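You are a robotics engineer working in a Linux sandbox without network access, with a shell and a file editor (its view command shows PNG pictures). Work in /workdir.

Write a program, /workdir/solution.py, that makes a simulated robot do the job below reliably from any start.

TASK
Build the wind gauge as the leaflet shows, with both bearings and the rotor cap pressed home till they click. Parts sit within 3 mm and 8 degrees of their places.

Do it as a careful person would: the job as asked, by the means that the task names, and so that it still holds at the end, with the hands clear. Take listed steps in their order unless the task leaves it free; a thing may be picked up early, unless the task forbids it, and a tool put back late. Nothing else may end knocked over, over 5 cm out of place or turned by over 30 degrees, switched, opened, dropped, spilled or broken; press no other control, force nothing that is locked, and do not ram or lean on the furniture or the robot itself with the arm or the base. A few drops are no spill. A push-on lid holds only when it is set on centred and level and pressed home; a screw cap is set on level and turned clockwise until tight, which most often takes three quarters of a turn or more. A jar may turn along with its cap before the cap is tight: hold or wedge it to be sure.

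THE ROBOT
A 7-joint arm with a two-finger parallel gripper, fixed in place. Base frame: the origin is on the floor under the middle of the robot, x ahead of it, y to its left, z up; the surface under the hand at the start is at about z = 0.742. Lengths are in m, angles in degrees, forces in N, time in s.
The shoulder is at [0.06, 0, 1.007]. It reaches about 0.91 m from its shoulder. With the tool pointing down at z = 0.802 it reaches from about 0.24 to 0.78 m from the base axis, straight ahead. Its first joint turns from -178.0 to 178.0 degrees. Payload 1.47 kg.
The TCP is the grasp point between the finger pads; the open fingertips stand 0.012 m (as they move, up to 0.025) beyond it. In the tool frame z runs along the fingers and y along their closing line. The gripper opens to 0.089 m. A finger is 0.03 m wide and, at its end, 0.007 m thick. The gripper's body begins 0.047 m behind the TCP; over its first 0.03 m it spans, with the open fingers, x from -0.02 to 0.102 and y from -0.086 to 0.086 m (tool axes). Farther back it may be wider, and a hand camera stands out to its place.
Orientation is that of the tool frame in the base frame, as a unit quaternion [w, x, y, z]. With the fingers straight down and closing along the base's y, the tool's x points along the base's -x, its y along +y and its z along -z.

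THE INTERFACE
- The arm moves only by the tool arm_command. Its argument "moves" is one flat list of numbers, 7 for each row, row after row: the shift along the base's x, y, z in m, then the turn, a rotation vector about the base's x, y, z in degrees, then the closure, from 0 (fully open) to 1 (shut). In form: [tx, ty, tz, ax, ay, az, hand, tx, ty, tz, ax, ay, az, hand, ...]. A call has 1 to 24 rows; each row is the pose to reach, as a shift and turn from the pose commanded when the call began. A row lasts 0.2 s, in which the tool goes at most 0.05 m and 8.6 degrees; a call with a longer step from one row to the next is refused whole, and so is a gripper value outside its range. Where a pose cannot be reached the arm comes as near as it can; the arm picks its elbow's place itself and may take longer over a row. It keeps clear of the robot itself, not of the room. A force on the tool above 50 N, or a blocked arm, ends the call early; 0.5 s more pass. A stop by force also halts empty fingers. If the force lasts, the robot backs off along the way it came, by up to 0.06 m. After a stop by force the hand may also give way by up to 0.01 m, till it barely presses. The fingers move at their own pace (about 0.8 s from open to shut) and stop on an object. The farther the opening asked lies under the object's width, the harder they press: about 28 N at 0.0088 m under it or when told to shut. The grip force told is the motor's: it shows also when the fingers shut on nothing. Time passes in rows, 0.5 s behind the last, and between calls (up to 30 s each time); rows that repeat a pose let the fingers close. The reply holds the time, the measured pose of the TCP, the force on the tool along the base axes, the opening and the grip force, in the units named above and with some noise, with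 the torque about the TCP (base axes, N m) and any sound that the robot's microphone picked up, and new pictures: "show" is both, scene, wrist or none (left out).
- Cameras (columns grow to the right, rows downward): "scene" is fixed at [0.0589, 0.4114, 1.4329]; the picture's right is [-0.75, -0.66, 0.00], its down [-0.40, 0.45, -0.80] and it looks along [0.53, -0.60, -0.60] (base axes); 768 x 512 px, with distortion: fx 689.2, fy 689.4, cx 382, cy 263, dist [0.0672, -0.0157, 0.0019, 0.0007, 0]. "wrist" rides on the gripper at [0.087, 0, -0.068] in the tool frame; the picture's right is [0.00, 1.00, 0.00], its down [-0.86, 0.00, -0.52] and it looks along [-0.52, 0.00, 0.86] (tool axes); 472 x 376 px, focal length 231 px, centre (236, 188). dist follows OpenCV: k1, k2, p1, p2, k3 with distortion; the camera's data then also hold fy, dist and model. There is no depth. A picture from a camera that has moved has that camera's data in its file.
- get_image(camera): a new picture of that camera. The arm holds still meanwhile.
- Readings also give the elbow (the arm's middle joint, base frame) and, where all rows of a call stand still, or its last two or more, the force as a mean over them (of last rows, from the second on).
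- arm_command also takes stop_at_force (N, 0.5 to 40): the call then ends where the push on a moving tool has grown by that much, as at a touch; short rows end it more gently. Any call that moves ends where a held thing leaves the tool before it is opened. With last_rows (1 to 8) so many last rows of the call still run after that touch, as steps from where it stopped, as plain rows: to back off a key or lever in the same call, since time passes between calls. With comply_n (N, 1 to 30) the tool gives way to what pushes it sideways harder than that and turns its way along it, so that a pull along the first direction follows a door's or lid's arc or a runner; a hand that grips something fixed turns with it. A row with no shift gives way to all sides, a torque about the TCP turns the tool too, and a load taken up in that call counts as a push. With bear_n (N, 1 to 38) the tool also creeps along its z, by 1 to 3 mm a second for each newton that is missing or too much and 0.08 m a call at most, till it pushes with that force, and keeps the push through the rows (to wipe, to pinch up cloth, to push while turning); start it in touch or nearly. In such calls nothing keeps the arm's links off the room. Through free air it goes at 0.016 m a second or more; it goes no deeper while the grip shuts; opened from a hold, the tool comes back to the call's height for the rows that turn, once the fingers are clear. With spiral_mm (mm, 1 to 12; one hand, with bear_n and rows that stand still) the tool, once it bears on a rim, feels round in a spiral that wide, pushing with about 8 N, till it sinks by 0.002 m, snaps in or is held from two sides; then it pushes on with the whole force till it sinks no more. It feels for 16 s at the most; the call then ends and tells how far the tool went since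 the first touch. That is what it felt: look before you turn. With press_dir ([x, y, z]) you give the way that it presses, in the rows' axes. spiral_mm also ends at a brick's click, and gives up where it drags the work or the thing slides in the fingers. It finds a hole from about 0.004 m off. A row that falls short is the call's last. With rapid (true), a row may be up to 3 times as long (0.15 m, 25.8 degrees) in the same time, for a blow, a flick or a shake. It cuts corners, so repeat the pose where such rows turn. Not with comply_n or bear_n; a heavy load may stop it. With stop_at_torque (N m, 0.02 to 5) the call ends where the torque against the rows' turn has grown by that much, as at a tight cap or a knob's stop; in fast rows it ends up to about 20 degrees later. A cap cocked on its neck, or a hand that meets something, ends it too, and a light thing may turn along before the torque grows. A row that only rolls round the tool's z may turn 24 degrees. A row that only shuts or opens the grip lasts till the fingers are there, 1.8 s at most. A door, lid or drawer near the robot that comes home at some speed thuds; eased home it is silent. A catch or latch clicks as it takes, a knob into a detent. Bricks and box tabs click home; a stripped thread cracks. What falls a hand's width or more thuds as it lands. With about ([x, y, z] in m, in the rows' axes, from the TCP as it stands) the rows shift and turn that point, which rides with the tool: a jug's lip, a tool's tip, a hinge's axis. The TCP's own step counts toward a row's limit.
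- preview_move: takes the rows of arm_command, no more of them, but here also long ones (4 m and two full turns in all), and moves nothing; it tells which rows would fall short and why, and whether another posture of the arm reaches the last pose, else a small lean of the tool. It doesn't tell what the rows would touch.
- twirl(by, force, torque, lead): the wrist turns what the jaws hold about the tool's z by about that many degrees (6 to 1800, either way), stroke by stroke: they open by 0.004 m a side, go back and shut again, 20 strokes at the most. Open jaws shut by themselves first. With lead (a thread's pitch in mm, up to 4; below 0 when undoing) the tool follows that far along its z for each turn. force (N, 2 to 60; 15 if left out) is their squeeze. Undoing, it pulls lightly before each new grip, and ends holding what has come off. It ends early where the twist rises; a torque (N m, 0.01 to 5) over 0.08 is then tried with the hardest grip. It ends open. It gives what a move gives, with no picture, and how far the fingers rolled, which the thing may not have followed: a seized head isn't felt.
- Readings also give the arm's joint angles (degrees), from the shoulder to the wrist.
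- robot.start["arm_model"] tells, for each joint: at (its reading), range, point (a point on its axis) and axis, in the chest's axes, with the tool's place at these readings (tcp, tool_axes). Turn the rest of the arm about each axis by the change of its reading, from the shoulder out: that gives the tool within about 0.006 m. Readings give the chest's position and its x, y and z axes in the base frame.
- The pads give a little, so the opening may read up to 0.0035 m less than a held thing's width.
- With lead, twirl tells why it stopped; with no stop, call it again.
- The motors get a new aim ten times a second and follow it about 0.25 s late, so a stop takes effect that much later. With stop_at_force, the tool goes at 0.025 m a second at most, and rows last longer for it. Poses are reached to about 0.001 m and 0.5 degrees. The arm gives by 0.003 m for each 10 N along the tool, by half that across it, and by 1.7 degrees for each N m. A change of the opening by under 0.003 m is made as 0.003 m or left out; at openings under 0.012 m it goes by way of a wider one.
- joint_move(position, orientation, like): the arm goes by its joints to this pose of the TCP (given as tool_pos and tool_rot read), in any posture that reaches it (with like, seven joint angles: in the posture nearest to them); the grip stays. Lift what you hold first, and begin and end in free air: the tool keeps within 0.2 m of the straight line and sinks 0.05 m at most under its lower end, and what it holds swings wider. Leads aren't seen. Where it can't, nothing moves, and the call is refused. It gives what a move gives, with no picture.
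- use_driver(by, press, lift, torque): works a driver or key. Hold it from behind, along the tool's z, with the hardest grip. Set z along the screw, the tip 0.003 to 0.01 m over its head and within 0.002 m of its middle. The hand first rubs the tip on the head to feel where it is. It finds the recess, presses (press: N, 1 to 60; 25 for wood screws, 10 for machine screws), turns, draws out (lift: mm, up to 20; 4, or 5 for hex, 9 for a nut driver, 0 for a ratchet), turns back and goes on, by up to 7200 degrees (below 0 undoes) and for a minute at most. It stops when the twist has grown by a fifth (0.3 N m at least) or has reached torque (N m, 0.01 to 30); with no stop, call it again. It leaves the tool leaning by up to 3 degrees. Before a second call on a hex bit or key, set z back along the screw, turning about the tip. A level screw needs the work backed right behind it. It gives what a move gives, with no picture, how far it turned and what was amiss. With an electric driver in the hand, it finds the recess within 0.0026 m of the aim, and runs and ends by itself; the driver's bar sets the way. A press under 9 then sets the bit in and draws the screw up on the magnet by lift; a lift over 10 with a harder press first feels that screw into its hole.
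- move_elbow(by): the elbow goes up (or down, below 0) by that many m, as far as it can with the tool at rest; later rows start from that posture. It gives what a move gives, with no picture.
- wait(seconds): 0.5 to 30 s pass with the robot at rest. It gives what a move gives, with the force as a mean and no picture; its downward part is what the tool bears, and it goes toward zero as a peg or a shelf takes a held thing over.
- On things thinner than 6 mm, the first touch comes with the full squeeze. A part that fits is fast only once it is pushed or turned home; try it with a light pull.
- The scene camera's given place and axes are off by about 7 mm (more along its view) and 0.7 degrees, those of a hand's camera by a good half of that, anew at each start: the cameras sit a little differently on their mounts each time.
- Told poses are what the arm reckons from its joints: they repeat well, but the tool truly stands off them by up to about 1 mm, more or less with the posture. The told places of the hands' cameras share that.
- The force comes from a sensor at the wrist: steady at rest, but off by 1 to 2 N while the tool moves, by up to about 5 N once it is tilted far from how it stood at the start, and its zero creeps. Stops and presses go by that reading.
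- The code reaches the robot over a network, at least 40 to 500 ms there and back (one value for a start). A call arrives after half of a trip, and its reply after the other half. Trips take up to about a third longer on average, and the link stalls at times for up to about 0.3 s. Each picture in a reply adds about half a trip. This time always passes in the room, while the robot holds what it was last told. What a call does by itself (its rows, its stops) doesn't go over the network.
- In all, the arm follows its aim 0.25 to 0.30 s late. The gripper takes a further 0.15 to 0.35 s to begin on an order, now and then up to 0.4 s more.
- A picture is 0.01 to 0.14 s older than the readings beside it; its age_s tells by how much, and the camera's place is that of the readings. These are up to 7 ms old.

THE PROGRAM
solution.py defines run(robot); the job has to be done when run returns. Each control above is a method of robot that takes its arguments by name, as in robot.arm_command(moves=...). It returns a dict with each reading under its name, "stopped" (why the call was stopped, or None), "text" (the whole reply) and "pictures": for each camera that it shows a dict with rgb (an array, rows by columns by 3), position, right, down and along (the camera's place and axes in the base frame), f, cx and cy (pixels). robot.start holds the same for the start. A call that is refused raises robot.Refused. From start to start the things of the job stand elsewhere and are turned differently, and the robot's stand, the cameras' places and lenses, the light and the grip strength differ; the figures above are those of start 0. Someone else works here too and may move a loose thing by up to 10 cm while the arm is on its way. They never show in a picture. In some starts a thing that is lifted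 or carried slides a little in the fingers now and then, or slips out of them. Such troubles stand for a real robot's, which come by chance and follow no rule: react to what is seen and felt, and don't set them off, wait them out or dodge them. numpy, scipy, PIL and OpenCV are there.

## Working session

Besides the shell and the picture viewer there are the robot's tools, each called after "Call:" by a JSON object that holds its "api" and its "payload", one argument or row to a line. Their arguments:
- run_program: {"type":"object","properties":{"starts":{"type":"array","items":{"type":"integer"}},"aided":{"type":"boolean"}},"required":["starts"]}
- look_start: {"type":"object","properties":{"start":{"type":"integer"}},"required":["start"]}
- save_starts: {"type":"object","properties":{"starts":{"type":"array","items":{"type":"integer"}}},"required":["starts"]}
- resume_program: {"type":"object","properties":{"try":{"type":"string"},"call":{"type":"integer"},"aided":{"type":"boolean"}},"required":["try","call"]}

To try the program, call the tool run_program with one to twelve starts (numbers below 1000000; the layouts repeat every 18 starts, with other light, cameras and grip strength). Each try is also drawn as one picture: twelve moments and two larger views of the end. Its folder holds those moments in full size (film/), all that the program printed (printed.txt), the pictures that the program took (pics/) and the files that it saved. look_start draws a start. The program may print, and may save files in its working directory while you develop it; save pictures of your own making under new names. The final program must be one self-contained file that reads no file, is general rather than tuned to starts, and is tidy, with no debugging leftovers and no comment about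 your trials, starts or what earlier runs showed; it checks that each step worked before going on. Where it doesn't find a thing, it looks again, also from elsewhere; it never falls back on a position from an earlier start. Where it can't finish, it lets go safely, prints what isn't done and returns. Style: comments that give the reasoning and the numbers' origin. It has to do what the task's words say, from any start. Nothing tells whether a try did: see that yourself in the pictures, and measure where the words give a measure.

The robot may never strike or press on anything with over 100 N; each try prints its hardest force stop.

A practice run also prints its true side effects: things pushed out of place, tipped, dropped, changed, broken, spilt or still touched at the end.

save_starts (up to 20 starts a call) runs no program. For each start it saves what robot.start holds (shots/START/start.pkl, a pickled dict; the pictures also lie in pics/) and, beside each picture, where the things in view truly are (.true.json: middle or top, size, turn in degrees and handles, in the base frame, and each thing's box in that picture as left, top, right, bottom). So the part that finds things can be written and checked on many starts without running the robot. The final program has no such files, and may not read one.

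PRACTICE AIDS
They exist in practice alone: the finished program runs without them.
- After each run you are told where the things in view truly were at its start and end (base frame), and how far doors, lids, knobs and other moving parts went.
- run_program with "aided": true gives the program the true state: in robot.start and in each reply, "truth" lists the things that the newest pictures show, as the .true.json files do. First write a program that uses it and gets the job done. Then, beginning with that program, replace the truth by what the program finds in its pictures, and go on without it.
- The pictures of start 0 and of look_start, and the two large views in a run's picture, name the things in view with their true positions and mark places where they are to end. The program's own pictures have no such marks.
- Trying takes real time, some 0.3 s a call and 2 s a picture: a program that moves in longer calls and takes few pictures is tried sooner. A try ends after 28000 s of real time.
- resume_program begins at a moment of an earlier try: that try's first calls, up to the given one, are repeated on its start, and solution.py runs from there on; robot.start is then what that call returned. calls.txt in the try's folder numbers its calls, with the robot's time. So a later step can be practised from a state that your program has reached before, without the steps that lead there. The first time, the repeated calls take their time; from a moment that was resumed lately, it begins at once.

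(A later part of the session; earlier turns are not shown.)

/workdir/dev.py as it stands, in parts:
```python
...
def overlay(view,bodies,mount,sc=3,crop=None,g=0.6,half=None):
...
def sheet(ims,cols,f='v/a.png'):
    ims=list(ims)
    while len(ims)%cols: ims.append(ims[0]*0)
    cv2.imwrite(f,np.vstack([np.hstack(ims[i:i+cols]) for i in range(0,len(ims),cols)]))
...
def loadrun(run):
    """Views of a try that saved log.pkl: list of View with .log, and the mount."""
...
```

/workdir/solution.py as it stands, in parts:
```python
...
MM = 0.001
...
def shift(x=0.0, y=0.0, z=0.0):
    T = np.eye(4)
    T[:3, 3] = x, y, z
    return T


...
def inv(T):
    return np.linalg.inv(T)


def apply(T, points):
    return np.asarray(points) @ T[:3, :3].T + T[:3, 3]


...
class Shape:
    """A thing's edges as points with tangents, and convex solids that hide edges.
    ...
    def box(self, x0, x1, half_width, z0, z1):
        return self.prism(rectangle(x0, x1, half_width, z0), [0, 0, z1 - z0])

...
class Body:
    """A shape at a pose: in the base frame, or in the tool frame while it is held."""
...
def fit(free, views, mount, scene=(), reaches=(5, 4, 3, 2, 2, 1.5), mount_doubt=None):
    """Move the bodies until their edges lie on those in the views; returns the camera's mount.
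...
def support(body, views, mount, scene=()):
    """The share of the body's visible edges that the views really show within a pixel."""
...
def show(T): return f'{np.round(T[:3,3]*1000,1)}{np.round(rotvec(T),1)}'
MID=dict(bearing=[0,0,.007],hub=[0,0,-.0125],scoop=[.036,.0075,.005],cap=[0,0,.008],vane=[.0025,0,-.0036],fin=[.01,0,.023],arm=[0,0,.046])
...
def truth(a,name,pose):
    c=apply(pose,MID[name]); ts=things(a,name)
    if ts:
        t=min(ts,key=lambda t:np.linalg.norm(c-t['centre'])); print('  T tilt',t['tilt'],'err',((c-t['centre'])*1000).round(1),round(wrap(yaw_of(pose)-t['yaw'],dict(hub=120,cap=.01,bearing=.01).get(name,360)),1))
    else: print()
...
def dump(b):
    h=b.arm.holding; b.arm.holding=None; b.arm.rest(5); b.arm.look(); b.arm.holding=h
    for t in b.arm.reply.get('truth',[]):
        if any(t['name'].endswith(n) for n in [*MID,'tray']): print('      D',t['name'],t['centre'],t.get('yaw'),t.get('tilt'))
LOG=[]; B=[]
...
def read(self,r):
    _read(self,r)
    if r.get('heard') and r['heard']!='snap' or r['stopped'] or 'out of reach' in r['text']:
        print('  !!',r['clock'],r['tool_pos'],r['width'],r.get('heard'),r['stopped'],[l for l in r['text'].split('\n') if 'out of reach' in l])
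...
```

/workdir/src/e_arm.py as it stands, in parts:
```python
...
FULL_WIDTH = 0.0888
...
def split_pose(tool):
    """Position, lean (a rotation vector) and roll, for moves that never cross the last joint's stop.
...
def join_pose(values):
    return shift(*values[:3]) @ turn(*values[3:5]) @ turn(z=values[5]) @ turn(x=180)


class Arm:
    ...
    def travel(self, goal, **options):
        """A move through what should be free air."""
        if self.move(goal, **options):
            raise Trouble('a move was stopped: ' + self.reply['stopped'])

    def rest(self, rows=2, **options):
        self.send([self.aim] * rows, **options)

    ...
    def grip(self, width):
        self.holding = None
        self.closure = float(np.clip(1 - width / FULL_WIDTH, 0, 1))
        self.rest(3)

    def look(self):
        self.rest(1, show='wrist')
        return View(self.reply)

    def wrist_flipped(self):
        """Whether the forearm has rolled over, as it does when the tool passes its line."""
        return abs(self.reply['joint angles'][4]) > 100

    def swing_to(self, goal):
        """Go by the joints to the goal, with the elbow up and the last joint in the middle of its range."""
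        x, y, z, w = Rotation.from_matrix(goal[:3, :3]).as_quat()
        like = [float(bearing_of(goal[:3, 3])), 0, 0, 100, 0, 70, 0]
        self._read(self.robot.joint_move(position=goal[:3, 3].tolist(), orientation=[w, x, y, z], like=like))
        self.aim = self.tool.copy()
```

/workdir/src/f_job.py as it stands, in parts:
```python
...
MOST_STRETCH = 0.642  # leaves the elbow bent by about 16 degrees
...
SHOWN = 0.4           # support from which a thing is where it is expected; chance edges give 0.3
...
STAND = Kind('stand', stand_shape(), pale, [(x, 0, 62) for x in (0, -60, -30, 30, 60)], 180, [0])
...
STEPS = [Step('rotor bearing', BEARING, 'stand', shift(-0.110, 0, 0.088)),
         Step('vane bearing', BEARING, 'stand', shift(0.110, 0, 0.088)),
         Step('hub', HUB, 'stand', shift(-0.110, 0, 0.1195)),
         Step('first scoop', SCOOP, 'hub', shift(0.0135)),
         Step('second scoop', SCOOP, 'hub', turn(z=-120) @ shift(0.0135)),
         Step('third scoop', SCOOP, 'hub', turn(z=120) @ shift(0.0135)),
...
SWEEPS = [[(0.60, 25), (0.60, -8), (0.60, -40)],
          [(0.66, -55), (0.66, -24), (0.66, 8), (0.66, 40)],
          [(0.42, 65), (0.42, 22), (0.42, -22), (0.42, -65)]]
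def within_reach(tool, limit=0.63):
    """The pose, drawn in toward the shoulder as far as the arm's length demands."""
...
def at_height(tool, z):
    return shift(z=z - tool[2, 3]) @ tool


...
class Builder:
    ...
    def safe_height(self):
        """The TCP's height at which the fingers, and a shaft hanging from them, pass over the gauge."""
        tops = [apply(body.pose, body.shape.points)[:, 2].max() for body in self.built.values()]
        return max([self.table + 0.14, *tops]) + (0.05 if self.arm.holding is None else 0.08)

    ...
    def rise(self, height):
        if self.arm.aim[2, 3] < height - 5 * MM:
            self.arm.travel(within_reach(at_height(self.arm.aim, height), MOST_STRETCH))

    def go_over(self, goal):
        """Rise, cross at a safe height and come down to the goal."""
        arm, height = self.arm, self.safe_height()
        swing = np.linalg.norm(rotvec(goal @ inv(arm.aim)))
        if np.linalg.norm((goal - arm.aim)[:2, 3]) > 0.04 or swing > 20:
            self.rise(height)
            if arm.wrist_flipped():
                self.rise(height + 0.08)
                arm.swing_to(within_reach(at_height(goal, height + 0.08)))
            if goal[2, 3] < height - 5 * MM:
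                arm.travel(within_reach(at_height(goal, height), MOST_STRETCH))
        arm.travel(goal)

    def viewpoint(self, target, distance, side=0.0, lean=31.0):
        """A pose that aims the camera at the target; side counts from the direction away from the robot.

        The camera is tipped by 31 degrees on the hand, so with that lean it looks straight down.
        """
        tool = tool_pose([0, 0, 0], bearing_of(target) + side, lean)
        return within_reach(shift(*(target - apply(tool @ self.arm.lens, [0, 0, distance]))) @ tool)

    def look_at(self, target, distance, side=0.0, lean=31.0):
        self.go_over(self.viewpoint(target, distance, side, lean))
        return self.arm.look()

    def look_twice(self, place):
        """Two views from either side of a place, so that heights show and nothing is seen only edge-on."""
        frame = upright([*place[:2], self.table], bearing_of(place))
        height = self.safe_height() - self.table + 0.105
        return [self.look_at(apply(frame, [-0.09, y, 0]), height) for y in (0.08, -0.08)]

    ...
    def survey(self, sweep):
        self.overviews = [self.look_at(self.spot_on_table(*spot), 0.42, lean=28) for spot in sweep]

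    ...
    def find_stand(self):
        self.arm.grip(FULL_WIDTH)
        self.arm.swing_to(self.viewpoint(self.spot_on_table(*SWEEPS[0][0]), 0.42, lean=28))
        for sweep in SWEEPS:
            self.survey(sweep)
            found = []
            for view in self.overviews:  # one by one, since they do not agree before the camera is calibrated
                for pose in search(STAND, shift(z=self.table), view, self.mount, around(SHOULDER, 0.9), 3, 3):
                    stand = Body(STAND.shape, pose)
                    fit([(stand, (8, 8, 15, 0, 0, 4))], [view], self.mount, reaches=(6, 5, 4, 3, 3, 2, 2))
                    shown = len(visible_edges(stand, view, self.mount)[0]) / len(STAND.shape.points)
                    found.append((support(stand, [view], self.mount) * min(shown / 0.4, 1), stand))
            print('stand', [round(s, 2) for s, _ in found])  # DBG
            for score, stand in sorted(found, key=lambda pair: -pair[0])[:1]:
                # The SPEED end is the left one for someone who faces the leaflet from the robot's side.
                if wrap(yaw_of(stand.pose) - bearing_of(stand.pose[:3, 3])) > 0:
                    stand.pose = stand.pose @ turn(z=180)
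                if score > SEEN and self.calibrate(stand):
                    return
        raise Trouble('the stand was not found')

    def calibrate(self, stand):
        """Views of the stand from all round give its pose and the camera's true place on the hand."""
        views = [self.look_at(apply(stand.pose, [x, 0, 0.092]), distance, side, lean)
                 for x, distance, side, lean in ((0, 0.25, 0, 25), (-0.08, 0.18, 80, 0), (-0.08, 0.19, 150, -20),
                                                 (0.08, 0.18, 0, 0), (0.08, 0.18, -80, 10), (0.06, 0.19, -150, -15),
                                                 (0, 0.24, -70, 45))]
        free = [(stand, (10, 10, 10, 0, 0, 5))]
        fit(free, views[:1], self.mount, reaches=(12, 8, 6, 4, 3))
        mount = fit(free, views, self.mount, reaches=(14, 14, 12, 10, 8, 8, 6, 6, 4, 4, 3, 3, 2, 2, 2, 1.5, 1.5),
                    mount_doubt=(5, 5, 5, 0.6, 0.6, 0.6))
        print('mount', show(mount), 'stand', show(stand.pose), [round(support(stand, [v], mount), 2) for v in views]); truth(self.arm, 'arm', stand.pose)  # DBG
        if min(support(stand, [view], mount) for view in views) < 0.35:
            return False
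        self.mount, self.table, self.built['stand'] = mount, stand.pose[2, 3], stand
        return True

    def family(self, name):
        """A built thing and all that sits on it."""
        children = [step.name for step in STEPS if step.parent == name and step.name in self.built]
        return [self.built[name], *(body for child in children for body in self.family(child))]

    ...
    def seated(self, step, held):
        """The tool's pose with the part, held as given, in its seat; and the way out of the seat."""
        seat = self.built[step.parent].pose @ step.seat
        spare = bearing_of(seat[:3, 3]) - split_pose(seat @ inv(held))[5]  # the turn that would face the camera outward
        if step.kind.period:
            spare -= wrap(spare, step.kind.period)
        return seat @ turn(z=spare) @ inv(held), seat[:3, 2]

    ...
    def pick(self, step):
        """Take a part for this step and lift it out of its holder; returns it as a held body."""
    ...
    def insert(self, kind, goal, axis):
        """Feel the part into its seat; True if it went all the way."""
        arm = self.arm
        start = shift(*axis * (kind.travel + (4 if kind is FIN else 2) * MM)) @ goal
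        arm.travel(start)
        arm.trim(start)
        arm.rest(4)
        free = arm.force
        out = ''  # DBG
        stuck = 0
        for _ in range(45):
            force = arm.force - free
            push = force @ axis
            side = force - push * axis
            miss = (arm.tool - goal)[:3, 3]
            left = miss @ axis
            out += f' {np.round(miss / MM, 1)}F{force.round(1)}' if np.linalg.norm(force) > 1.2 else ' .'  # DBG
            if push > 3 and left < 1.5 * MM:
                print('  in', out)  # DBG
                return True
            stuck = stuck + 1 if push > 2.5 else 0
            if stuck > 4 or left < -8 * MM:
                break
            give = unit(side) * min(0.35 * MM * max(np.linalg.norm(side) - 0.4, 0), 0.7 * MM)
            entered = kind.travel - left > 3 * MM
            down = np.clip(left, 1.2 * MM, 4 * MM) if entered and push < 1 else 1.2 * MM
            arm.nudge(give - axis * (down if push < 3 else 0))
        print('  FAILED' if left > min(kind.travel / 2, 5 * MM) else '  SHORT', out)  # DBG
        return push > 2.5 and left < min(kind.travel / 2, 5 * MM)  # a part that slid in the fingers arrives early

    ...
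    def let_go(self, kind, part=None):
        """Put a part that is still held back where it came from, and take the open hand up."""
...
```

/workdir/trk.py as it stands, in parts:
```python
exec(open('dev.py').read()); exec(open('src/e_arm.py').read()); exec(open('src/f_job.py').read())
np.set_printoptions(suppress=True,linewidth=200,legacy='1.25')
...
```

View /workdir/v/a.png

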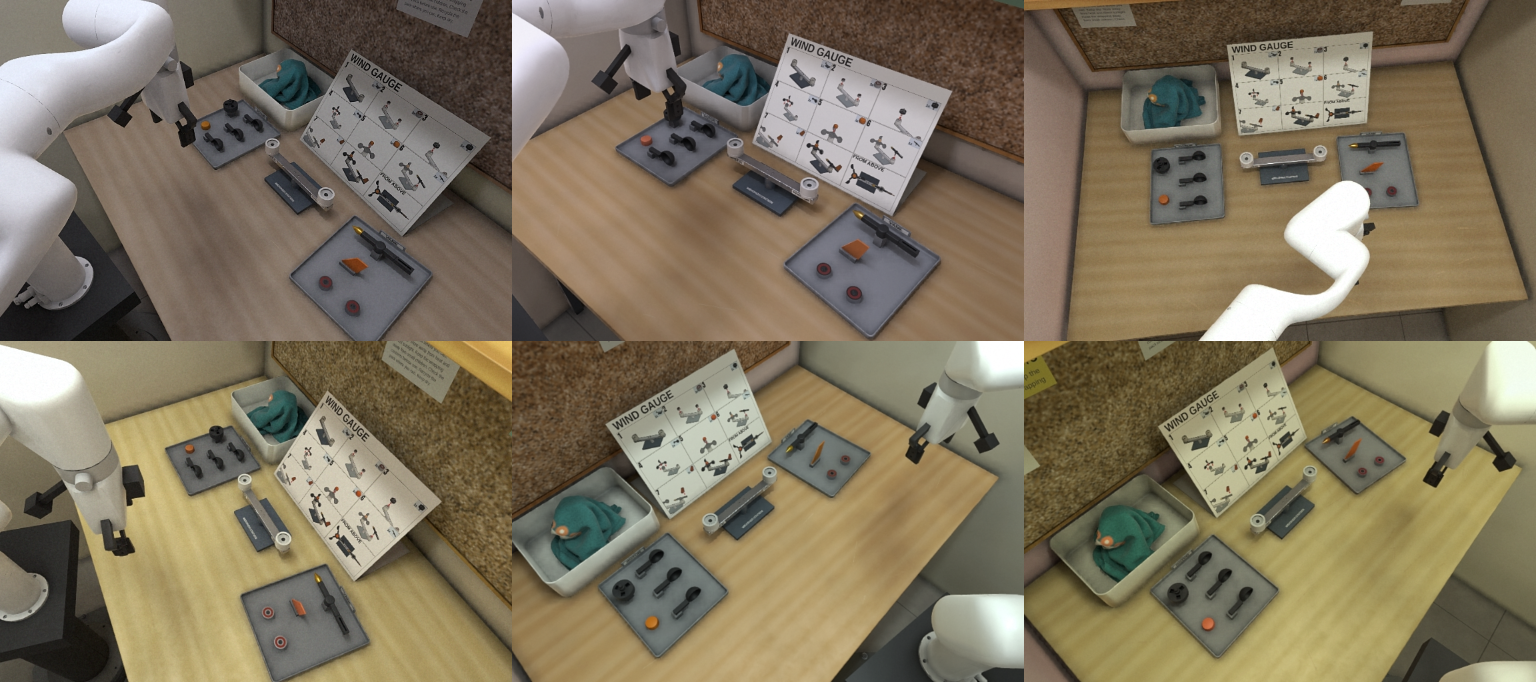

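```bash
cd /workdir && cat > ed.py <<'E'
class Ed:
    def __init__(s,p): s.p='/workdir/src/'+p; s.s=open(s.p).read()
    def __enter__(s): return s
    def __exit__(s,t,*a):
        if t is None: open(s.p,'w').write(s.s)
    def rep(s,a,b):
        assert s.s.count(a)==1,(s.s.count(a),a); s.s=s.s.replace(a,b)
    def between(s,a,b,new):
        i=s.s.index(a); j=s.s.index(b,i) if b else len(s.s); s.s=s.s[:i]+new+s.s[j:]
E
python - <<'E'
from ed import Ed
with Ed('f_job.py') as e:
    e.between('    def calibrate(','    def family(','''    def calibrate(self, rough):
        """Views of the stand from all round give its pose and the camera's true place on the hand."""
        spots = [(0, 0.25, 0, 25), (-0.08, 0.18, 80, 0), (-0.08, 0.19, 150, -20), (0.08, 0.18, 0, 0),
                 (0.08, 0.18, -80, 10), (0.06, 0.19, -150, -15), (0, 0.24, -70, 45)]
        taken = [(abs(side), self.look_at(apply(rough, [x, 0, 0.092]), distance, side, lean))
                 for x, distance, side, lean in spots]
        views = [view for _, view in sorted(taken, key=lambda pair: pair[0])]
        for guess in ((0, 0), (0.009, 0), (-0.009, 0), (0, 0.009), (0, -0.009)):
            stand, mount = Body(STAND.shape, rough), shift(*guess)
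            free = [(stand, (10, 10, 10, 0, 0, 5))]
            fit(free, views[:1], mount, reaches=(12, 8, 6, 4, 3))
            for count in range(2, len(views) + 1):  # like views first: they disagree least while the mount is off
                mount = fit(free, views[:count], mount, reaches=(12, 8, 5, 3), mount_doubt=(3, 3, 3, 0.15, 0.15, 0.15))
            mount = fit(free, views, mount, mount_doubt=(5, 5, 5, 0.6, 0.6, 0.6))
            scores = [support(stand, [view], mount) for view in views]
            print('mount', show(mount), 'stand', show(stand.pose), np.round(scores, 2)); truth(self.arm, 'arm', stand.pose)  # DBG
            if min(scores) > max(SHOWN, 0.55 * max(scores)):
                self.mount, self.table, self.built['stand'] = mount, stand.pose[2, 3], stand
                return True
        return False

''')
    e.rep("self.calibrate(stand):","self.calibrate(stand.pose):")
    e.rep("0]), height) for y in (0.08, -0.08)]","0]), height, lean=14) for y in (0.08, -0.08)]")
    e.rep("self.table + 0.105","self.table + 0.10")
    e.rep("arm.wrist_flipped()","arm.twisted()")
    e.rep('''        stuck = 0
''','''        stuck, deepest = 0, np.inf
''')
    e.rep('''            stuck = stuck + 1 if push > 2.5 else 0
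''','''            stuck += push > 2.5
            if left < deepest - 0.3 * MM:
                stuck, deepest = 0, left
''')
    e.rep("for _ in range(45):","for _ in range(60):")
with Ed('e_arm.py') as e:
    e.between('    def wrist_flipped','    def swing_to','''    def twisted(self):
        """Whether the elbow has drifted far to one side or the forearm has rolled over; both lead to joint stops."""
        angles = self.reply['joint angles']
        return abs(angles[2]) > 38 or abs(angles[4]) > 100

''')
E
cat > t.py <<'E'
import re,glob
for f in sorted(glob.glob('runs/01[45]_*/printed.txt')):
    print(f[5:-12],re.findall(r'mount.*(\[.*\])',open(f).read()))
E
python t.py
cat > drop1.py <<'E'

def run(robot):
    b=Builder(robot); B.append(b); arm=b.arm
    rng=np.random.default_rng(int(abs(robot.start['pictures']['scene']['position'][0])*1e6))
    try:
        b.find_stand()
        for step in [STEPS[i] for i in (0,6,2,3,8,7)]:
            try:
                if step.parent!='stand': b.built[step.parent]=Body(Shape().box(0,1,1,0,1),b.built['stand'].pose@[s for s in STEPS if s.name==step.parent][0].seat)
                part=b.pick(step)
                arm.travel(shift(z=0.04)@arm.aim,step=0.006)
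                goal,axis=b.seated(step,part.pose); goal=shift(z=step.kind.travel+0.02)@goal
                h=b.safe_height(); b.rise(h)
                a,c=split_pose(arm.aim),split_pose(within_reach(at_height(goal,h),MOST_STRETCH))
                arm.travel(join_pose(a+(c-a)*rng.uniform(0.1,1)))
                arm.grip(FULL_WIDTH); arm.rest(10)
            except Trouble as e: print('TROUBLE',e); b.let_go(step.kind)
            b.built={'stand':b.built['stand']}
        b.survey(SWEEPS[0]); b.survey(SWEEPS[2])
        seen={}
        for l in LOG[-7:]:
            for t in l['truth']: seen[(t['name'],tuple(np.round(t['centre'],2)))]=t
        first=[t for l in LOG[:3] for t in l['truth']]
        for t in seen.values():
            if any(t['name'].endswith(n) for n in MID) and not any(np.linalg.norm(np.subtract(t['centre'],u['centre']))<0.004 for u in first):
                print('DROPPED',t['name'],apply(inv(b.built['stand'].pose),t['centre']).round(3),t['yaw'],t['tilt'])
                p=np.array(t['centre']); b.look_twice(p)
                for side,lean in ((-70,10),(0,0),(70,10)):
                    tool=b.viewpoint(p,0.2,side,lean); b.go_over(at_height(tool,max(tool[2,3],b.table+0.13))); arm.look()
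                LOG[-1]['target']=t
    except Exception:
        import traceback; print('CRASH',traceback.format_exc())
    pickle.dump((LOG,b.mount),open('log.pkl','wb'))
    print('.\n'*3+'-'*3000)
E
cat src/[a-fx]_*.py drop1.py > solution.py; python -c "import solution"
```

```text
014_start158 ['[0.87, 0.8, 0.6, 0.78, 0.76, 0.72]']
014_start7 ['[0.92, 0.85, 0.73, 0.87, 0.82, 0.81]']
015_start103 ['[0.88, 0.84, 0.68, 0.83, 0.82, 0.76, 0.87]']
015_start110 ['[0.88, 0.85, 0.71, 0.8, 0.83, 0.78, 0.84]']
015_start14 ['[0.88, 0.82, 0.61, 0.82, 0.77, 0.76, 0.79]']
015_start144 ['[0.9, 0.82, 0.64, 0.81, 0.78, 0.77, 0.86]']
015_start148 ['[0.9, 0.85, 0.73, 0.83, 0.84, 0.75, 0.87]']
015_start149 ['[0.9, 0.81, 0.67, 0.83, 0.77, 0.75, 0.8]']
015_start155 ['[0.91, 0.83, 0.66, 0.8, 0.74, 0.74, 0.85]']
015_start16 ['[0.9, 0.8, 0.66, 0.82, 0.75, 0.69, 0.8]']
015_start17 ['[0.87, 0.86, 0.68, 0.78, 0.78, 0.77, 0.79]']
015_start25 ['[0.87, 0.87, 0.74, 0.8, 0.82, 0.77, 0.8]']
015_start3 ['[0.89, 0.82, 0.67, 0.81, 0.88, 0.81, 0.83]']
015_start9 ['[0.88, 0.81, 0.73, 0.84, 0.85, 0.78, 0.84]']
```

Call:
{"api": "run_program", "payload": {
  "starts": [202,204,14,149,207,208],
  "aided": true
}}

```text
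start 202: the program ran to its end; ended at 556 s after 267 calls; force stops 0; side effects: none; picture: runs/018_start202/film.png
truly, at the start (base frame, m): wind gauge arm middle [0.682, -0.003, 0.795], turned -88.0 degrees; rotor hub middle [0.695, 0.368, 0.788], turned -88.0 degrees; wind scoop middle [0.73, 0.278, 0.774], turned -88.0 degrees; wind scoop middle [0.655, 0.276, 0.774], turned -88.0 degrees; wind scoop middle [0.58, 0.273, 0.774], turned -88.0 degrees; wind vane middle [0.725, -0.288, 0.781], turned -91.0 degrees; tail fin middle [0.651, -0.27, 0.788], turned -91.0 degrees; sealed bearing middle [0.581, -0.248, 0.76], turned -91.0 degrees; sealed bearing middle [0.58, -0.323, 0.76], turned -91.0 degrees; rotor cap middle [0.595, 0.365, 0.761], turned -88.0 degrees
truly, at the end (base frame, m): wind gauge arm middle [0.682, -0.003, 0.795], turned -88.0 degrees; rotor hub middle [0.675, 0.263, 0.774], turned -82.0 degrees; wind scoop middle [0.774, 0.102, 0.762], turned 78.0 degrees; wind scoop middle [0.649, 0.275, 0.774], turned -98.0 degrees; wind scoop middle [0.58, 0.273, 0.774], turned -88.0 degrees; wind vane middle [0.664, -0.208, 0.767], turned -69.0 degrees; tail fin middle [0.702, -0.337, 0.754], turned -160.0 degrees; sealed bearing middle [0.581, -0.248, 0.76], turned -91.0 degrees; sealed bearing middle [0.632, -0.096, 0.756], turned -60.0 degrees; rotor cap middle [0.672, 0.125, 0.849], turned -156.0 degrees; rotor parts tray middle [0.647, 0.296, 0.766], turned -88.0 degrees; wind gauge leaflet middle [0.904, -0.046, 0.882], turned -88.0 degrees; washing basket middle [0.903, 0.339, 0.794], turned -88.0 degrees; teal t-shirt middle [0.911, 0.349, 0.788], its own corners (two of the hem, then the upper outer ends)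 [[0.831, 0.352, 0.755], [0.906, 0.372, 0.754], [0.931, 0.251, 0.754], [0.849, 0.421, 0.756]], the middle of its top edge [1.004, 0.299, 0.755], 17% lying open
--------------------------------------------------------------------------------------------------------------------------------------------------------------------------------------------------------------------------------------------------------------------------------------------------------------------------------------------------------------------------------------------------------------------------------------------------------------------------------------------------------------------------------------------------------------------------------------------------------------------------------------------------------------------------------------------------------------------------------------------------------------------------------------------------------------------------------------------------------------------------------------------------------------------------------------------------------------------------------------------------------------------------------------------------------------------------------------------------------------------------------------------------------------------------------------------------------------------------------------------------------------------------------------------------------------------------------------------------------------------------------------------------------------------------------------------------------------------------------------------------------------------------------------------------------------------------------------------------------------------------------------------------------------------------------------------------------------------------------------------------------------------------------------------------------------------------------------------------------------------------------------------------------------------------------------------------------------------------------------------------------------------------------------------------------------------------------------------------------------------------------------------------------------------------------------------------------------------------------------------------------------------------------------------------------------------------------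-------------------------------------------------------------------------------------------------------------------------------------------------------------------------------------------------------------------------------------------------------------------

start 204: the program ran to its end; ended at 540 s after 266 calls; force stops 0; side effects: none; picture: runs/018_start204/film.png
truly, at the start (base frame, m): wind gauge arm middle [0.666, -0.008, 0.785], turned -89.0 degrees; rotor hub middle [0.686, 0.362, 0.778], turned -89.0 degrees; wind scoop middle [0.72, 0.272, 0.764], turned -89.0 degrees; wind scoop middle [0.645, 0.271, 0.764], turned -89.0 degrees; wind scoop middle [0.57, 0.27, 0.764], turned -89.0 degrees; wind vane middle [0.703, -0.345, 0.771], turned -97.0 degrees; tail fin middle [0.631, -0.319, 0.779], turned -97.0 degrees; sealed bearing middle [0.564, -0.29, 0.75], turned -97.0 degrees; sealed bearing middle [0.555, -0.364, 0.75], turned -97.0 degrees; rotor cap middle [0.586, 0.361, 0.751], turned -89.0 degrees
truly, at the end (base frame, m): wind gauge arm middle [0.666, -0.008, 0.785], turned -89.0 degrees; rotor hub middle [0.687, 0.102, 0.764], turned 128.0 degrees; wind scoop middle [0.719, 0.127, 0.749], turned -55.0 degrees; wind scoop middle [0.645, 0.271, 0.764], turned -89.0 degrees; wind scoop middle [0.57, 0.27, 0.764], turned -89.0 degrees; wind vane middle [0.668, -0.301, 0.755], turned -71.0 degrees; tail fin middle [0.682, -0.197, 0.748], turned -140.0 degrees; sealed bearing middle [0.564, -0.29, 0.75], turned -97.0 degrees; sealed bearing middle [0.638, -0.368, 0.75], turned -101.0 degrees; rotor cap middle [0.615, 0.265, 0.751], turned -114.0 degrees; rotor parts tray middle [0.637, 0.292, 0.756], turned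 -89.0 degrees; washing basket middle [0.9, 0.33, 0.784], turned -89.0 degrees; teal t-shirt middle [0.909, 0.34, 0.778], its own corners (two of the hem, then the upper outer ends) [[0.829, 0.344, 0.745], [0.904, 0.363, 0.745], [0.927, 0.242, 0.744], [0.848, 0.413, 0.746]], the middle of its top edge [1.002, 0.289, 0.745], 17% lying open; wind gauge leaflet middle [0.896, -0.055, 0.872], turned -89.0 degrees
-------------------------------------------------------------------------------------------------------------------------------------------------------------------------------------------------------------------------------------------------------------------------------------------------------------------------------------------------------------------------------------------------------------------------------------------------------------------------------------------------------------------------------------------------------------------------------------------------------------------------------------------------------------------------------------------------------------------------------------------------------------------------------------------------------------------------------------------------------------------------------------------------------------------------------------------------------------------------------------------------------------------------------------------------------------------------------------------------------------------------------------------------------------------------------------------------------------------------------------------------------------------------------------------------------------------------------------------------------------------------------------------------------------------------------------------------------------------------------------------------------------------------------------------------------------------------------------------------------------------------------------------------------------------------------------------------------------------------------------------------------------------------------------------------------------------------------------------------------------------------------------------------------------------------------------------------------------------------------------------------------------------------------------------------------------------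--------------------------------------------------------------------------------------------------------------------------------------------------------------------------------------------------------------------------------------------------------------------------------------------------------------------------------------------------------------------------------------------------------------------------------------------------------------------------------------------------------------------------------

start 14: the program ran to its end; ended at 560 s after 287 calls; force stops 0; side effects: none; picture: runs/018_start14/film.png
truly, at the start (base frame, m): wind gauge arm middle [0.687, -0.177, 0.786], turned -95.0 degrees; rotor hub middle [0.743, 0.189, 0.779], turned -95.0 degrees; wind scoop middle [0.768, 0.096, 0.765], turned -95.0 degrees; wind scoop middle [0.693, 0.102, 0.765], turned -95.0 degrees; wind scoop middle [0.618, 0.109, 0.765], turned -95.0 degrees; wind vane middle [0.686, -0.502, 0.772], turned -111.0 degrees; tail fin middle [0.623, -0.459, 0.779], turned -112.0 degrees; sealed bearing middle [0.566, -0.415, 0.751], turned -112.0 degrees; sealed bearing middle [0.538, -0.484, 0.751], turned -112.0 degrees; rotor cap middle [0.643, 0.198, 0.752], turned -95.0 degrees
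truly, at the end (base frame, m): wind gauge arm middle [0.591, -0.159, 0.786], turned -95.0 degrees; rotor hub middle [0.737, 0.051, 0.765], turned -122.0 degrees; wind scoop middle [0.798, -0.076, 0.75], turned 99.0 degrees; wind scoop middle [0.693, 0.102, 0.765], turned -95.0 degrees; wind scoop middle [0.618, 0.108, 0.765], turned -95.0 degrees; wind vane middle [0.71, -0.352, 0.771], turned -102.0 degrees; tail fin middle [0.598, -0.425, 0.745], turned -36.0 degrees; sealed bearing middle [0.565, -0.415, 0.751], turned -112.0 degrees; sealed bearing middle [0.605, -0.337, 0.747], turned 57.0 degrees; rotor cap middle [0.679, -0.006, 0.748], turned -118.0 degrees; rotor parts tray middle [0.687, 0.124, 0.757], turned -95.0 degrees; wind gauge leaflet middle [0.91, -0.239, 0.873], turned -96.0 degrees; washing basket middle [0.953, 0.136, 0.785], turned -95.0 degrees; teal t-shirt middle [0.963, 0.146, 0.779], its own corners (two of the hem, then the upper outer ends) [[0.883, 0.157, 0.746], [0.96, 0.169, 0.745], [0.971, 0.046, 0.745], [0.908, 0.224, 0.747]], the middle of its top edge [1.05, 0.085, 0.745], 17% lying open
------------------------------------------------------------------------------------------------------------------------------------------------------------------------------------------------------------------------------------------------------------------------------------------------------------------------------------------------------------------------------------------------------------------------------------------------------------------------------------------------------------------------------------------------------------------------------------------------------------------------------------------------------------------------------------------------------------------------------------------------------------------------------------------------------------------------------------------------------------------------------------------------------------------------------------------------------------------------------------------------------------------------------------------------------------------------------------------------------------------------------------------------------------------------------------------------------------------------------------------------------------------------------------------------------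---------------------------------------------------------------------------------------------------------------------------------------------------------------------------------------------------------------------------------------------------------------------------------------------------------------------------------------------------------------------------------------------------------------------------------------------------------------------------------------------------------------------------------------------------------------------------------------------------------------------------------------------------------------------------------------------------------------------------------------------------------------------------------------------------------------------------------------------------------------------------------------------------------------------------------------------------------------------------------------------------------------------------------------------------------------------------------------------------------------------------------------------------------------------------------------------------------------------------------------------------------------------------------------------

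start 149: the program ran to its end; ended at 537 s after 271 calls; force stops 0; side effects: none; picture: runs/018_start149/film.png
truly, at the start (base frame, m): wind gauge arm middle [0.709, -0.061, 0.791], turned -87.0 degrees; rotor hub middle [0.714, 0.31, 0.784], turned -87.0 degrees; wind scoop middle [0.751, 0.221, 0.77], turned -87.0 degrees; wind scoop middle [0.676, 0.217, 0.77], turned -87.0 degrees; wind scoop middle [0.601, 0.213, 0.77], turned -87.0 degrees; wind vane middle [0.746, -0.347, 0.776], turned -93.0 degrees; tail fin middle [0.673, -0.326, 0.784], turned -93.0 degrees; sealed bearing middle [0.604, -0.302, 0.756], turned -93.0 degrees; sealed bearing middle [0.6, -0.377, 0.756], turned -93.0 degrees; rotor cap middle [0.614, 0.304, 0.757], turned -87.0 degrees
truly, at the end (base frame, m): wind gauge arm middle [0.709, -0.061, 0.791], turned -87.0 degrees; rotor hub middle [0.688, 0.067, 0.769], turned 69.0 degrees; wind scoop middle [0.756, 0.056, 0.754], turned -33.0 degrees; wind scoop middle [0.676, 0.217, 0.77], turned -87.0 degrees; wind scoop middle [0.601, 0.213, 0.77], turned -87.0 degrees; wind vane middle [0.714, -0.344, 0.759], turned -71.0 degrees; tail fin middle [0.677, -0.357, 0.762], turned -30.0 degrees; sealed bearing middle [0.603, -0.302, 0.756], turned -93.0 degrees; sealed bearing middle [0.631, -0.209, 0.752], turned 88.0 degrees; rotor cap middle [0.642, 0.224, 0.757], turned -111.0 degrees; rotor parts tray middle [0.668, 0.237, 0.762], turned -87.0 degrees; washing basket middle [0.929, 0.287, 0.79], turned -87.0 degrees; teal t-shirt middle [0.938, 0.297, 0.784], its own corners (two of the hem, then the upper outer ends) [[0.857, 0.297, 0.75], [0.932, 0.319, 0.75], [0.959, 0.2, 0.75], [0.873, 0.367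, 0.751]], the middle of its top edge [1.032, 0.249, 0.75], 17% lying open; wind gauge leaflet middle [0.917, -0.11, 0.877], turned -86.0 degrees
----------------------------------------------------------------------------------------------------------------------------------------------------------------------------------------------------------------------------------------------------------------------------------------------------------------------------------------------------------------------------------------------------------------------------------------------------------------------------------------------------------------------------------------------------------------------------------------------------------------------------------------------------------------------------------------------------------------------------------------------------------------------------------------------------------------------------------------------------------------------------------------------------------------------------------------------------------------------------------------------------------------------------------------------------------------------------------------------------------------------------------------------------------------------------------------------------------------------------------------------------------------------------------------------------------------------------------------------------------------------------------------------------------------------------------------------------------------------------------------------------------------------------------------------------------------------------------------------------------------------------------------------------------------------------------------------------------------------------------------------------------------------------------------------------------------------------------------------------------------------------------------------------------------------------------------------------------------------------------------------------------------------------------------------------------------------------------------------------------------------------------------------------------------------------------------------------------------------------------------------------------------------------------------------------------------------------------------------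-----------------------------------------------------------------------------------------------------------------------------------------------------------------------------------------------------------------------------------------------------

start 207: the program ran to its end; ended at 511 s after 272 calls; force stops 0; side effects: none; picture: runs/018_start207/film.png
truly, at the start (base frame, m): wind gauge arm middle [0.636, -0.283, 0.781], turned -99.0 degrees; rotor hub middle [0.721, 0.078, 0.774], turned -99.0 degrees; wind scoop middle [0.738, -0.017, 0.76], turned -99.0 degrees; wind scoop middle [0.664, -0.005, 0.76], turned -99.0 degrees; wind scoop middle [0.59, 0.007, 0.76], turned -99.0 degrees; wind vane middle [0.618, -0.568, 0.767], turned -101.0 degrees; tail fin middle [0.548, -0.537, 0.774], turned -101.0 degrees; sealed bearing middle [0.484, -0.504, 0.746], turned -101.0 degrees; sealed bearing middle [0.469, -0.577, 0.746], turned -101.0 degrees; rotor cap middle [0.622, 0.094, 0.747], turned -99.0 degrees; rotor parts tray middle [0.66, 0.017, 0.752], turned -99.0 degrees
truly, at the end (base frame, m): wind gauge arm middle [0.636, -0.283, 0.781], turned -99.0 degrees; rotor hub middle [0.673, -0.144, 0.76], turned 55.0 degrees; wind scoop middle [0.732, -0.117, 0.748], turned -152.0 degrees; wind scoop middle [0.664, -0.005, 0.76], turned -99.0 degrees; wind scoop middle [0.59, 0.007, 0.76], turned -99.0 degrees; wind vane middle [0.523, -0.52, 0.77], turned 29.0 degrees; tail fin middle [0.582, -0.551, 0.74], turned -160.0 degrees; sealed bearing middle [0.484, -0.504, 0.746], turned -101.0 degrees; sealed bearing middle [0.528, -0.379, 0.742], turned 20.0 degrees; rotor cap middle [0.589, -0.157, 0.743], turned 167.0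 degrees; rotor parts tray middle [0.66, 0.017, 0.752], turned -99.0 degrees; wind gauge leaflet middle [0.845, -0.395, 0.867], turned -99.0 degrees; washing basket middle [0.926, 0.009, 0.78], turned -99.0 degrees; teal t-shirt middle [0.937, 0.017, 0.774], its own corners (two of the hem, then the upper outer ends) [[0.858, 0.035, 0.74], [0.936, 0.04, 0.74], [0.937, -0.083, 0.74], [0.889, 0.099, 0.742]], the middle of its top edge [1.019, -0.05, 0.74], 17% lying open; vane parts tray middle [0.549, -0.557, 0.752], turned -101.0 degrees
--------------------------------------------------------------------------------------------------------------------------------------------------------------------------------------------------------------------------------------------------------------------------------------------------------------------------------------------------------------------------------------------------------------------------------------------------------------------------------------------------------------------------------------------------------------------------------------------------------------------------------------------------------------------------------------------------------------------------------------------------------------------------------------------------------------------------------------------------------------------------------------------------------------------------------------------------------------------------------------------------------------------------------------------------------------------------------------------------------------------------------------------------------------------------------------------------------------------------------------------------------------------------------------------------------------------------------------------------------------------------------------------------------------------------------------------------------------------------------------------------------------------------------------------------------------------------------------------------------------------------------------------------------------------------------------------------------------------------------------------------------------------------------------------------------------------------------------------------------------------------------------------------------------------------------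-------------------------------------------------------------------------------------------------------------------------------------------------------------------------------------------------------------------------------------------------------------------------------------------------------------------------------------------------------------------------------------------------------------------------------------------------------------------------------------------------------------------------------------------------------------------------------------------------------------------------------------------------------------------

start 208: the program ran to its end; ended at 567 s after 258 calls; force stops 0; side effects: none; picture: runs/018_start208/film.png
truly, at the start (base frame, m): wind gauge arm middle [0.658, -0.046, 0.796], turned -98.0 degrees; rotor hub middle [0.733, 0.317, 0.789], turned -98.0 degrees; wind scoop middle [0.753, 0.222, 0.775], turned -98.0 degrees; wind scoop middle [0.679, 0.233, 0.775], turned -98.0 degrees; wind scoop middle [0.604, 0.243, 0.775], turned -98.0 degrees; wind vane middle [0.661, -0.369, 0.782], turned -107.0 degrees; tail fin middle [0.594, -0.331, 0.789], turned -107.0 degrees; sealed bearing middle [0.533, -0.292, 0.761], turned -107.0 degrees; sealed bearing middle [0.512, -0.364, 0.761], turned -107.0 degrees; rotor cap middle [0.634, 0.331, 0.762], turned -98.0 degrees; vane parts tray middle [0.593, -0.352, 0.767], turned -107.0 degrees
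truly, at the end (base frame, m): wind gauge arm middle [0.658, -0.046, 0.796], turned -98.0 degrees; rotor hub middle [0.748, 0.159, 0.778], turned -158.0 degrees; wind scoop middle [0.724, 0.094, 0.76], turned -171.0 degrees; wind scoop middle [0.677, 0.232, 0.775], turned -102.0 degrees; wind scoop middle [0.604, 0.243, 0.775], turned -98.0 degrees; wind vane middle [0.624, -0.356, 0.769], turned -103.0 degrees; tail fin middle [0.626, -0.324, 0.755], turned 176.0 degrees; sealed bearing middle [0.533, -0.292, 0.761], turned -107.0 degrees; sealed bearing middle [0.55, -0.262, 0.761], turned -97.0 degrees; rotor cap middle [0.667, 0.084, 0.758], turned -84.0 degrees; rotor parts tray middle [0.674, 0.254, 0.767], turned -98.0 degrees; wind gauge leaflet middle [0.879, -0.127, 0.883], turned -98.0 degrees; washing basket middle [0.94, 0.253, 0.795], turned -98.0 degrees; teal t-shirt middle [0.95, 0.262, 0.789], its own corners (two of the hem, then the upper outer ends) [[0.871, 0.278, 0.756], [0.949, 0.285, 0.755], [0.953, 0.162, 0.755], [0.9, 0.342, 0.757]], the middle of its top edge [1.034, 0.197, 0.755], 17% lying open
------------------------------------------------------------------------------------------------------------------------------------------------------------------------------------------------------------------------------------------------------------------------------------------------------------------------------------------------------------------------------------------------------------------------------------------------------------------------------------------------------------------------------------------------------------------------------------------------------------------------------------------------------------------------------------------------------------------------------------------------------------------------------------------------------------------------------------------------------------------------------------------------------------------------------------------------------------------------------------------------------------------------------------------------------------------------------------------------------------------------------------------------------------------------------------------------------------------------------------------------------------------------------------------------------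---------------------------------------------------------------------------------------------------------------------------------------------------------------------------------------------------------------------------------------------------------------------------------------------------------------------------------------------------------------------------------------------------------------------------------------------------------------------------------------------------------------------------------------------------------------------------------------------------------------------------------------------------------------------------------------------------------------------------------------------------------------------------------------------------------------------------------------------------------------------------------------------------------------------------------------------------------------------------------------------------------------------------------------------------------------------------------------------------------------------------------------------------------------------------------------------------------------------------------------------------------------------------------------------
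```

```bash
cd /workdir && grep -h -E 'DROPPED|TROUBLE|CRASH|!!' runs/018_*/printed.txt | sort -k2,3 -s | cut -c1-150; cat > t.py <<'E'
exec(open('dev.py').read())
ims={}
for d in sorted(glob.glob('runs/018_*')):
    vs,m=loadrun(d)
    for i,v in enumerate(vs):
        t=v.log.get('target')
        if t and not t['name'].endswith('arm') and not (t['name'].endswith('scoop') and t['tilt']<20):
            ims.setdefault(t['name'],[]).append(overlay(vs[i-1],[],m,2,crop=t['centre'],g=0.7,half=62))
sheet([i for k in ims for i in (ims[k]+[ims[k][0]*0]*6)[:6]],6)
E
python t.py
```

```text
  !! 107.6 [0.632, -0.0968, 0.9686] 0.0887 thud None []
  !! 110.3 [0.5508, -0.2614, 0.9701] 0.0883 thud None []
  !! 116.1 [0.564, -0.3507, 0.9546] 0.0889 thud None []
  !! 119.4 [0.6265, -0.2513, 0.9592] 0.0888 thud None []
  !! 133.1 [0.6414, 0.2244, 0.9649] 0.0887 thud None []
  !! 148.2 [0.6149, 0.2643, 0.9595] 0.0888 thud None []
  !! 149.4 [0.6729, 0.1253, 0.968] 0.0887 thud None []
  !! 151.2 [0.6449, -0.0982, 0.9546] 0.0889 thud None []
  !! 156.6 [0.6666, 0.104, 0.9694] 0.0887 thud None []
  !! 159.4 [0.6873, -0.0256, 0.9596] 0.0888 thud None []
  !! 171.5 [0.703, 0.1434, 0.9645] 0.0887 thud None []
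  !! 188.6 [0.6686, 0.1922, 0.959] 0.0883 thud None []
  !! 190.0 [0.6825, 0.2631, 0.9686] 0.0884 thud None []
  !! 190.7 [0.6787, -0.0684, 0.9548] 0.0889 thud None []
  !! 194.8 [0.7134, 0.0485, 0.9594] 0.0883 thud None []
  !! 199.0 [0.6949, 0.1964, 0.9703] 0.0883 thud None []
  !! 235.2 [0.669, 0.1172, 0.9587] 0.0888 thud None []
  !! 237.7 [0.6926, 0.2114, 0.9682] 0.0887 thud None []
  !! 249.7 [0.6793, 0.0705, 0.9704] 0.0887 thud None []
  !! 279.1 [0.5808, -0.4897, 0.9545] 0.0889 thud None []
  !! 292.5 [0.678, -0.2059, 0.9684] 0.0887 thud None []
  !! 296.9 [0.6351, -0.4029, 0.9593] 0.0888 thud None []
  !! 298.8 [0.6587, -0.2248, 0.9592] 0.0883 thud None []
  !! 309.8 [0.6155, -0.2743, 0.9703] 0.0887 thud None []
  !! 317.5 [0.6868, -0.2926, 0.9648] 0.0887 thud None []
  !! 347.0 [0.6802, -0.2864, 0.9592] 0.0888 thud None []
  !! 362.8 [0.7289, -0.3089, 0.965] 0.0887 thud None []
  !! 364.3 [0.6437, -0.3344, 0.9695] 0.0887 thud None []
  !! 94.2 [0.646, -0.185, 0.9648] 0.0887 thud None []
DROPPED rotor cap [-0.17  -0.022  0.008] -118.0 180
DROPPED rotor cap [-0.288 -0.051  0.012] -111.0 0
DROPPED rotor cap [-0.127 -0.006  0.101] -156.0 0
DROPPED rotor cap [-0.274 -0.047  0.011] -114.0 0
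DROPPED rotor cap [-0.117 -0.067  0.008] 167.0 180
DROPPED rotor cap [-0.13  -0.009  0.008] -84.0 180
DROPPED rotor hub [-0.232  0.03   0.025] -122.0 55
DROPPED rotor hub [-0.129 -0.014  0.024] 69.0 136
DROPPED rotor hub [-0.265  0.002  0.026] -82.0 55
DROPPED rotor hub [-0.11   0.023  0.024] 128.0 137
DROPPED rotor hub [-0.143  0.014  0.025] 55.0 138
DROPPED rotor hub [-0.215  0.061  0.028] -158.0 136
DROPPED sealed bearing [ 0.166 -0.068  0.007] 57.0 180
DROPPED sealed bearing [ 0.143 -0.086  0.007] 88.0 180
DROPPED sealed bearing [ 0.092 -0.053  0.008] -60.0 0
DROPPED sealed bearing [ 0.359 -0.033  0.01 ] -101.0 0
DROPPED sealed bearing [ 0.112 -0.091  0.007] 20.0 180
DROPPED sealed bearing [ 0.229 -0.078  0.011] -97.0 0
DROPPED tail fin [ 0.255 -0.067  0.005] -36.0 90
DROPPED tail fin [ 0.294 -0.048  0.017] -30.0 80
DROPPED tail fin [0.335 0.01  0.006] -160.0 90
DROPPED tail fin [0.189 0.013 0.008] -140.0 83
DROPPED tail fin [ 0.273 -0.01   0.005] -160.0 90
DROPPED tail fin [0.28  0.006 0.005] 176.0 90
TROUBLE the bearing is not where it was
DROPPED wind scoop [-0.11   0.102  0.01 ] 99.0 90
DROPPED wind scoop [-0.114  0.054  0.009] -33.0 90
DROPPED wind scoop [-0.101  0.095  0.014] 78.0 90
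DROPPED wind scoop [-0.278 -0.024  0.026] -98.0 0
DROPPED wind scoop [-0.134  0.055  0.009] -55.0 90
DROPPED wind scoop [-0.18   0.068  0.013] -152.0 90
DROPPED wind scoop [-0.147  0.046  0.01 ] -171.0 90
DROPPED wind vane [0.172 0.038 0.031] -102.0 172
DROPPED wind vane [ 0.283 -0.011  0.014] -71.0 73
DROPPED wind vane [ 0.205 -0.024  0.019] -69.0 88
DROPPED wind vane [ 0.293 -0.002  0.015] -71.0 92
DROPPED wind vane [ 0.252 -0.074  0.035] 29.0 170
DROPPED wind vane [0.312 0.008 0.019] -103.0 92
```

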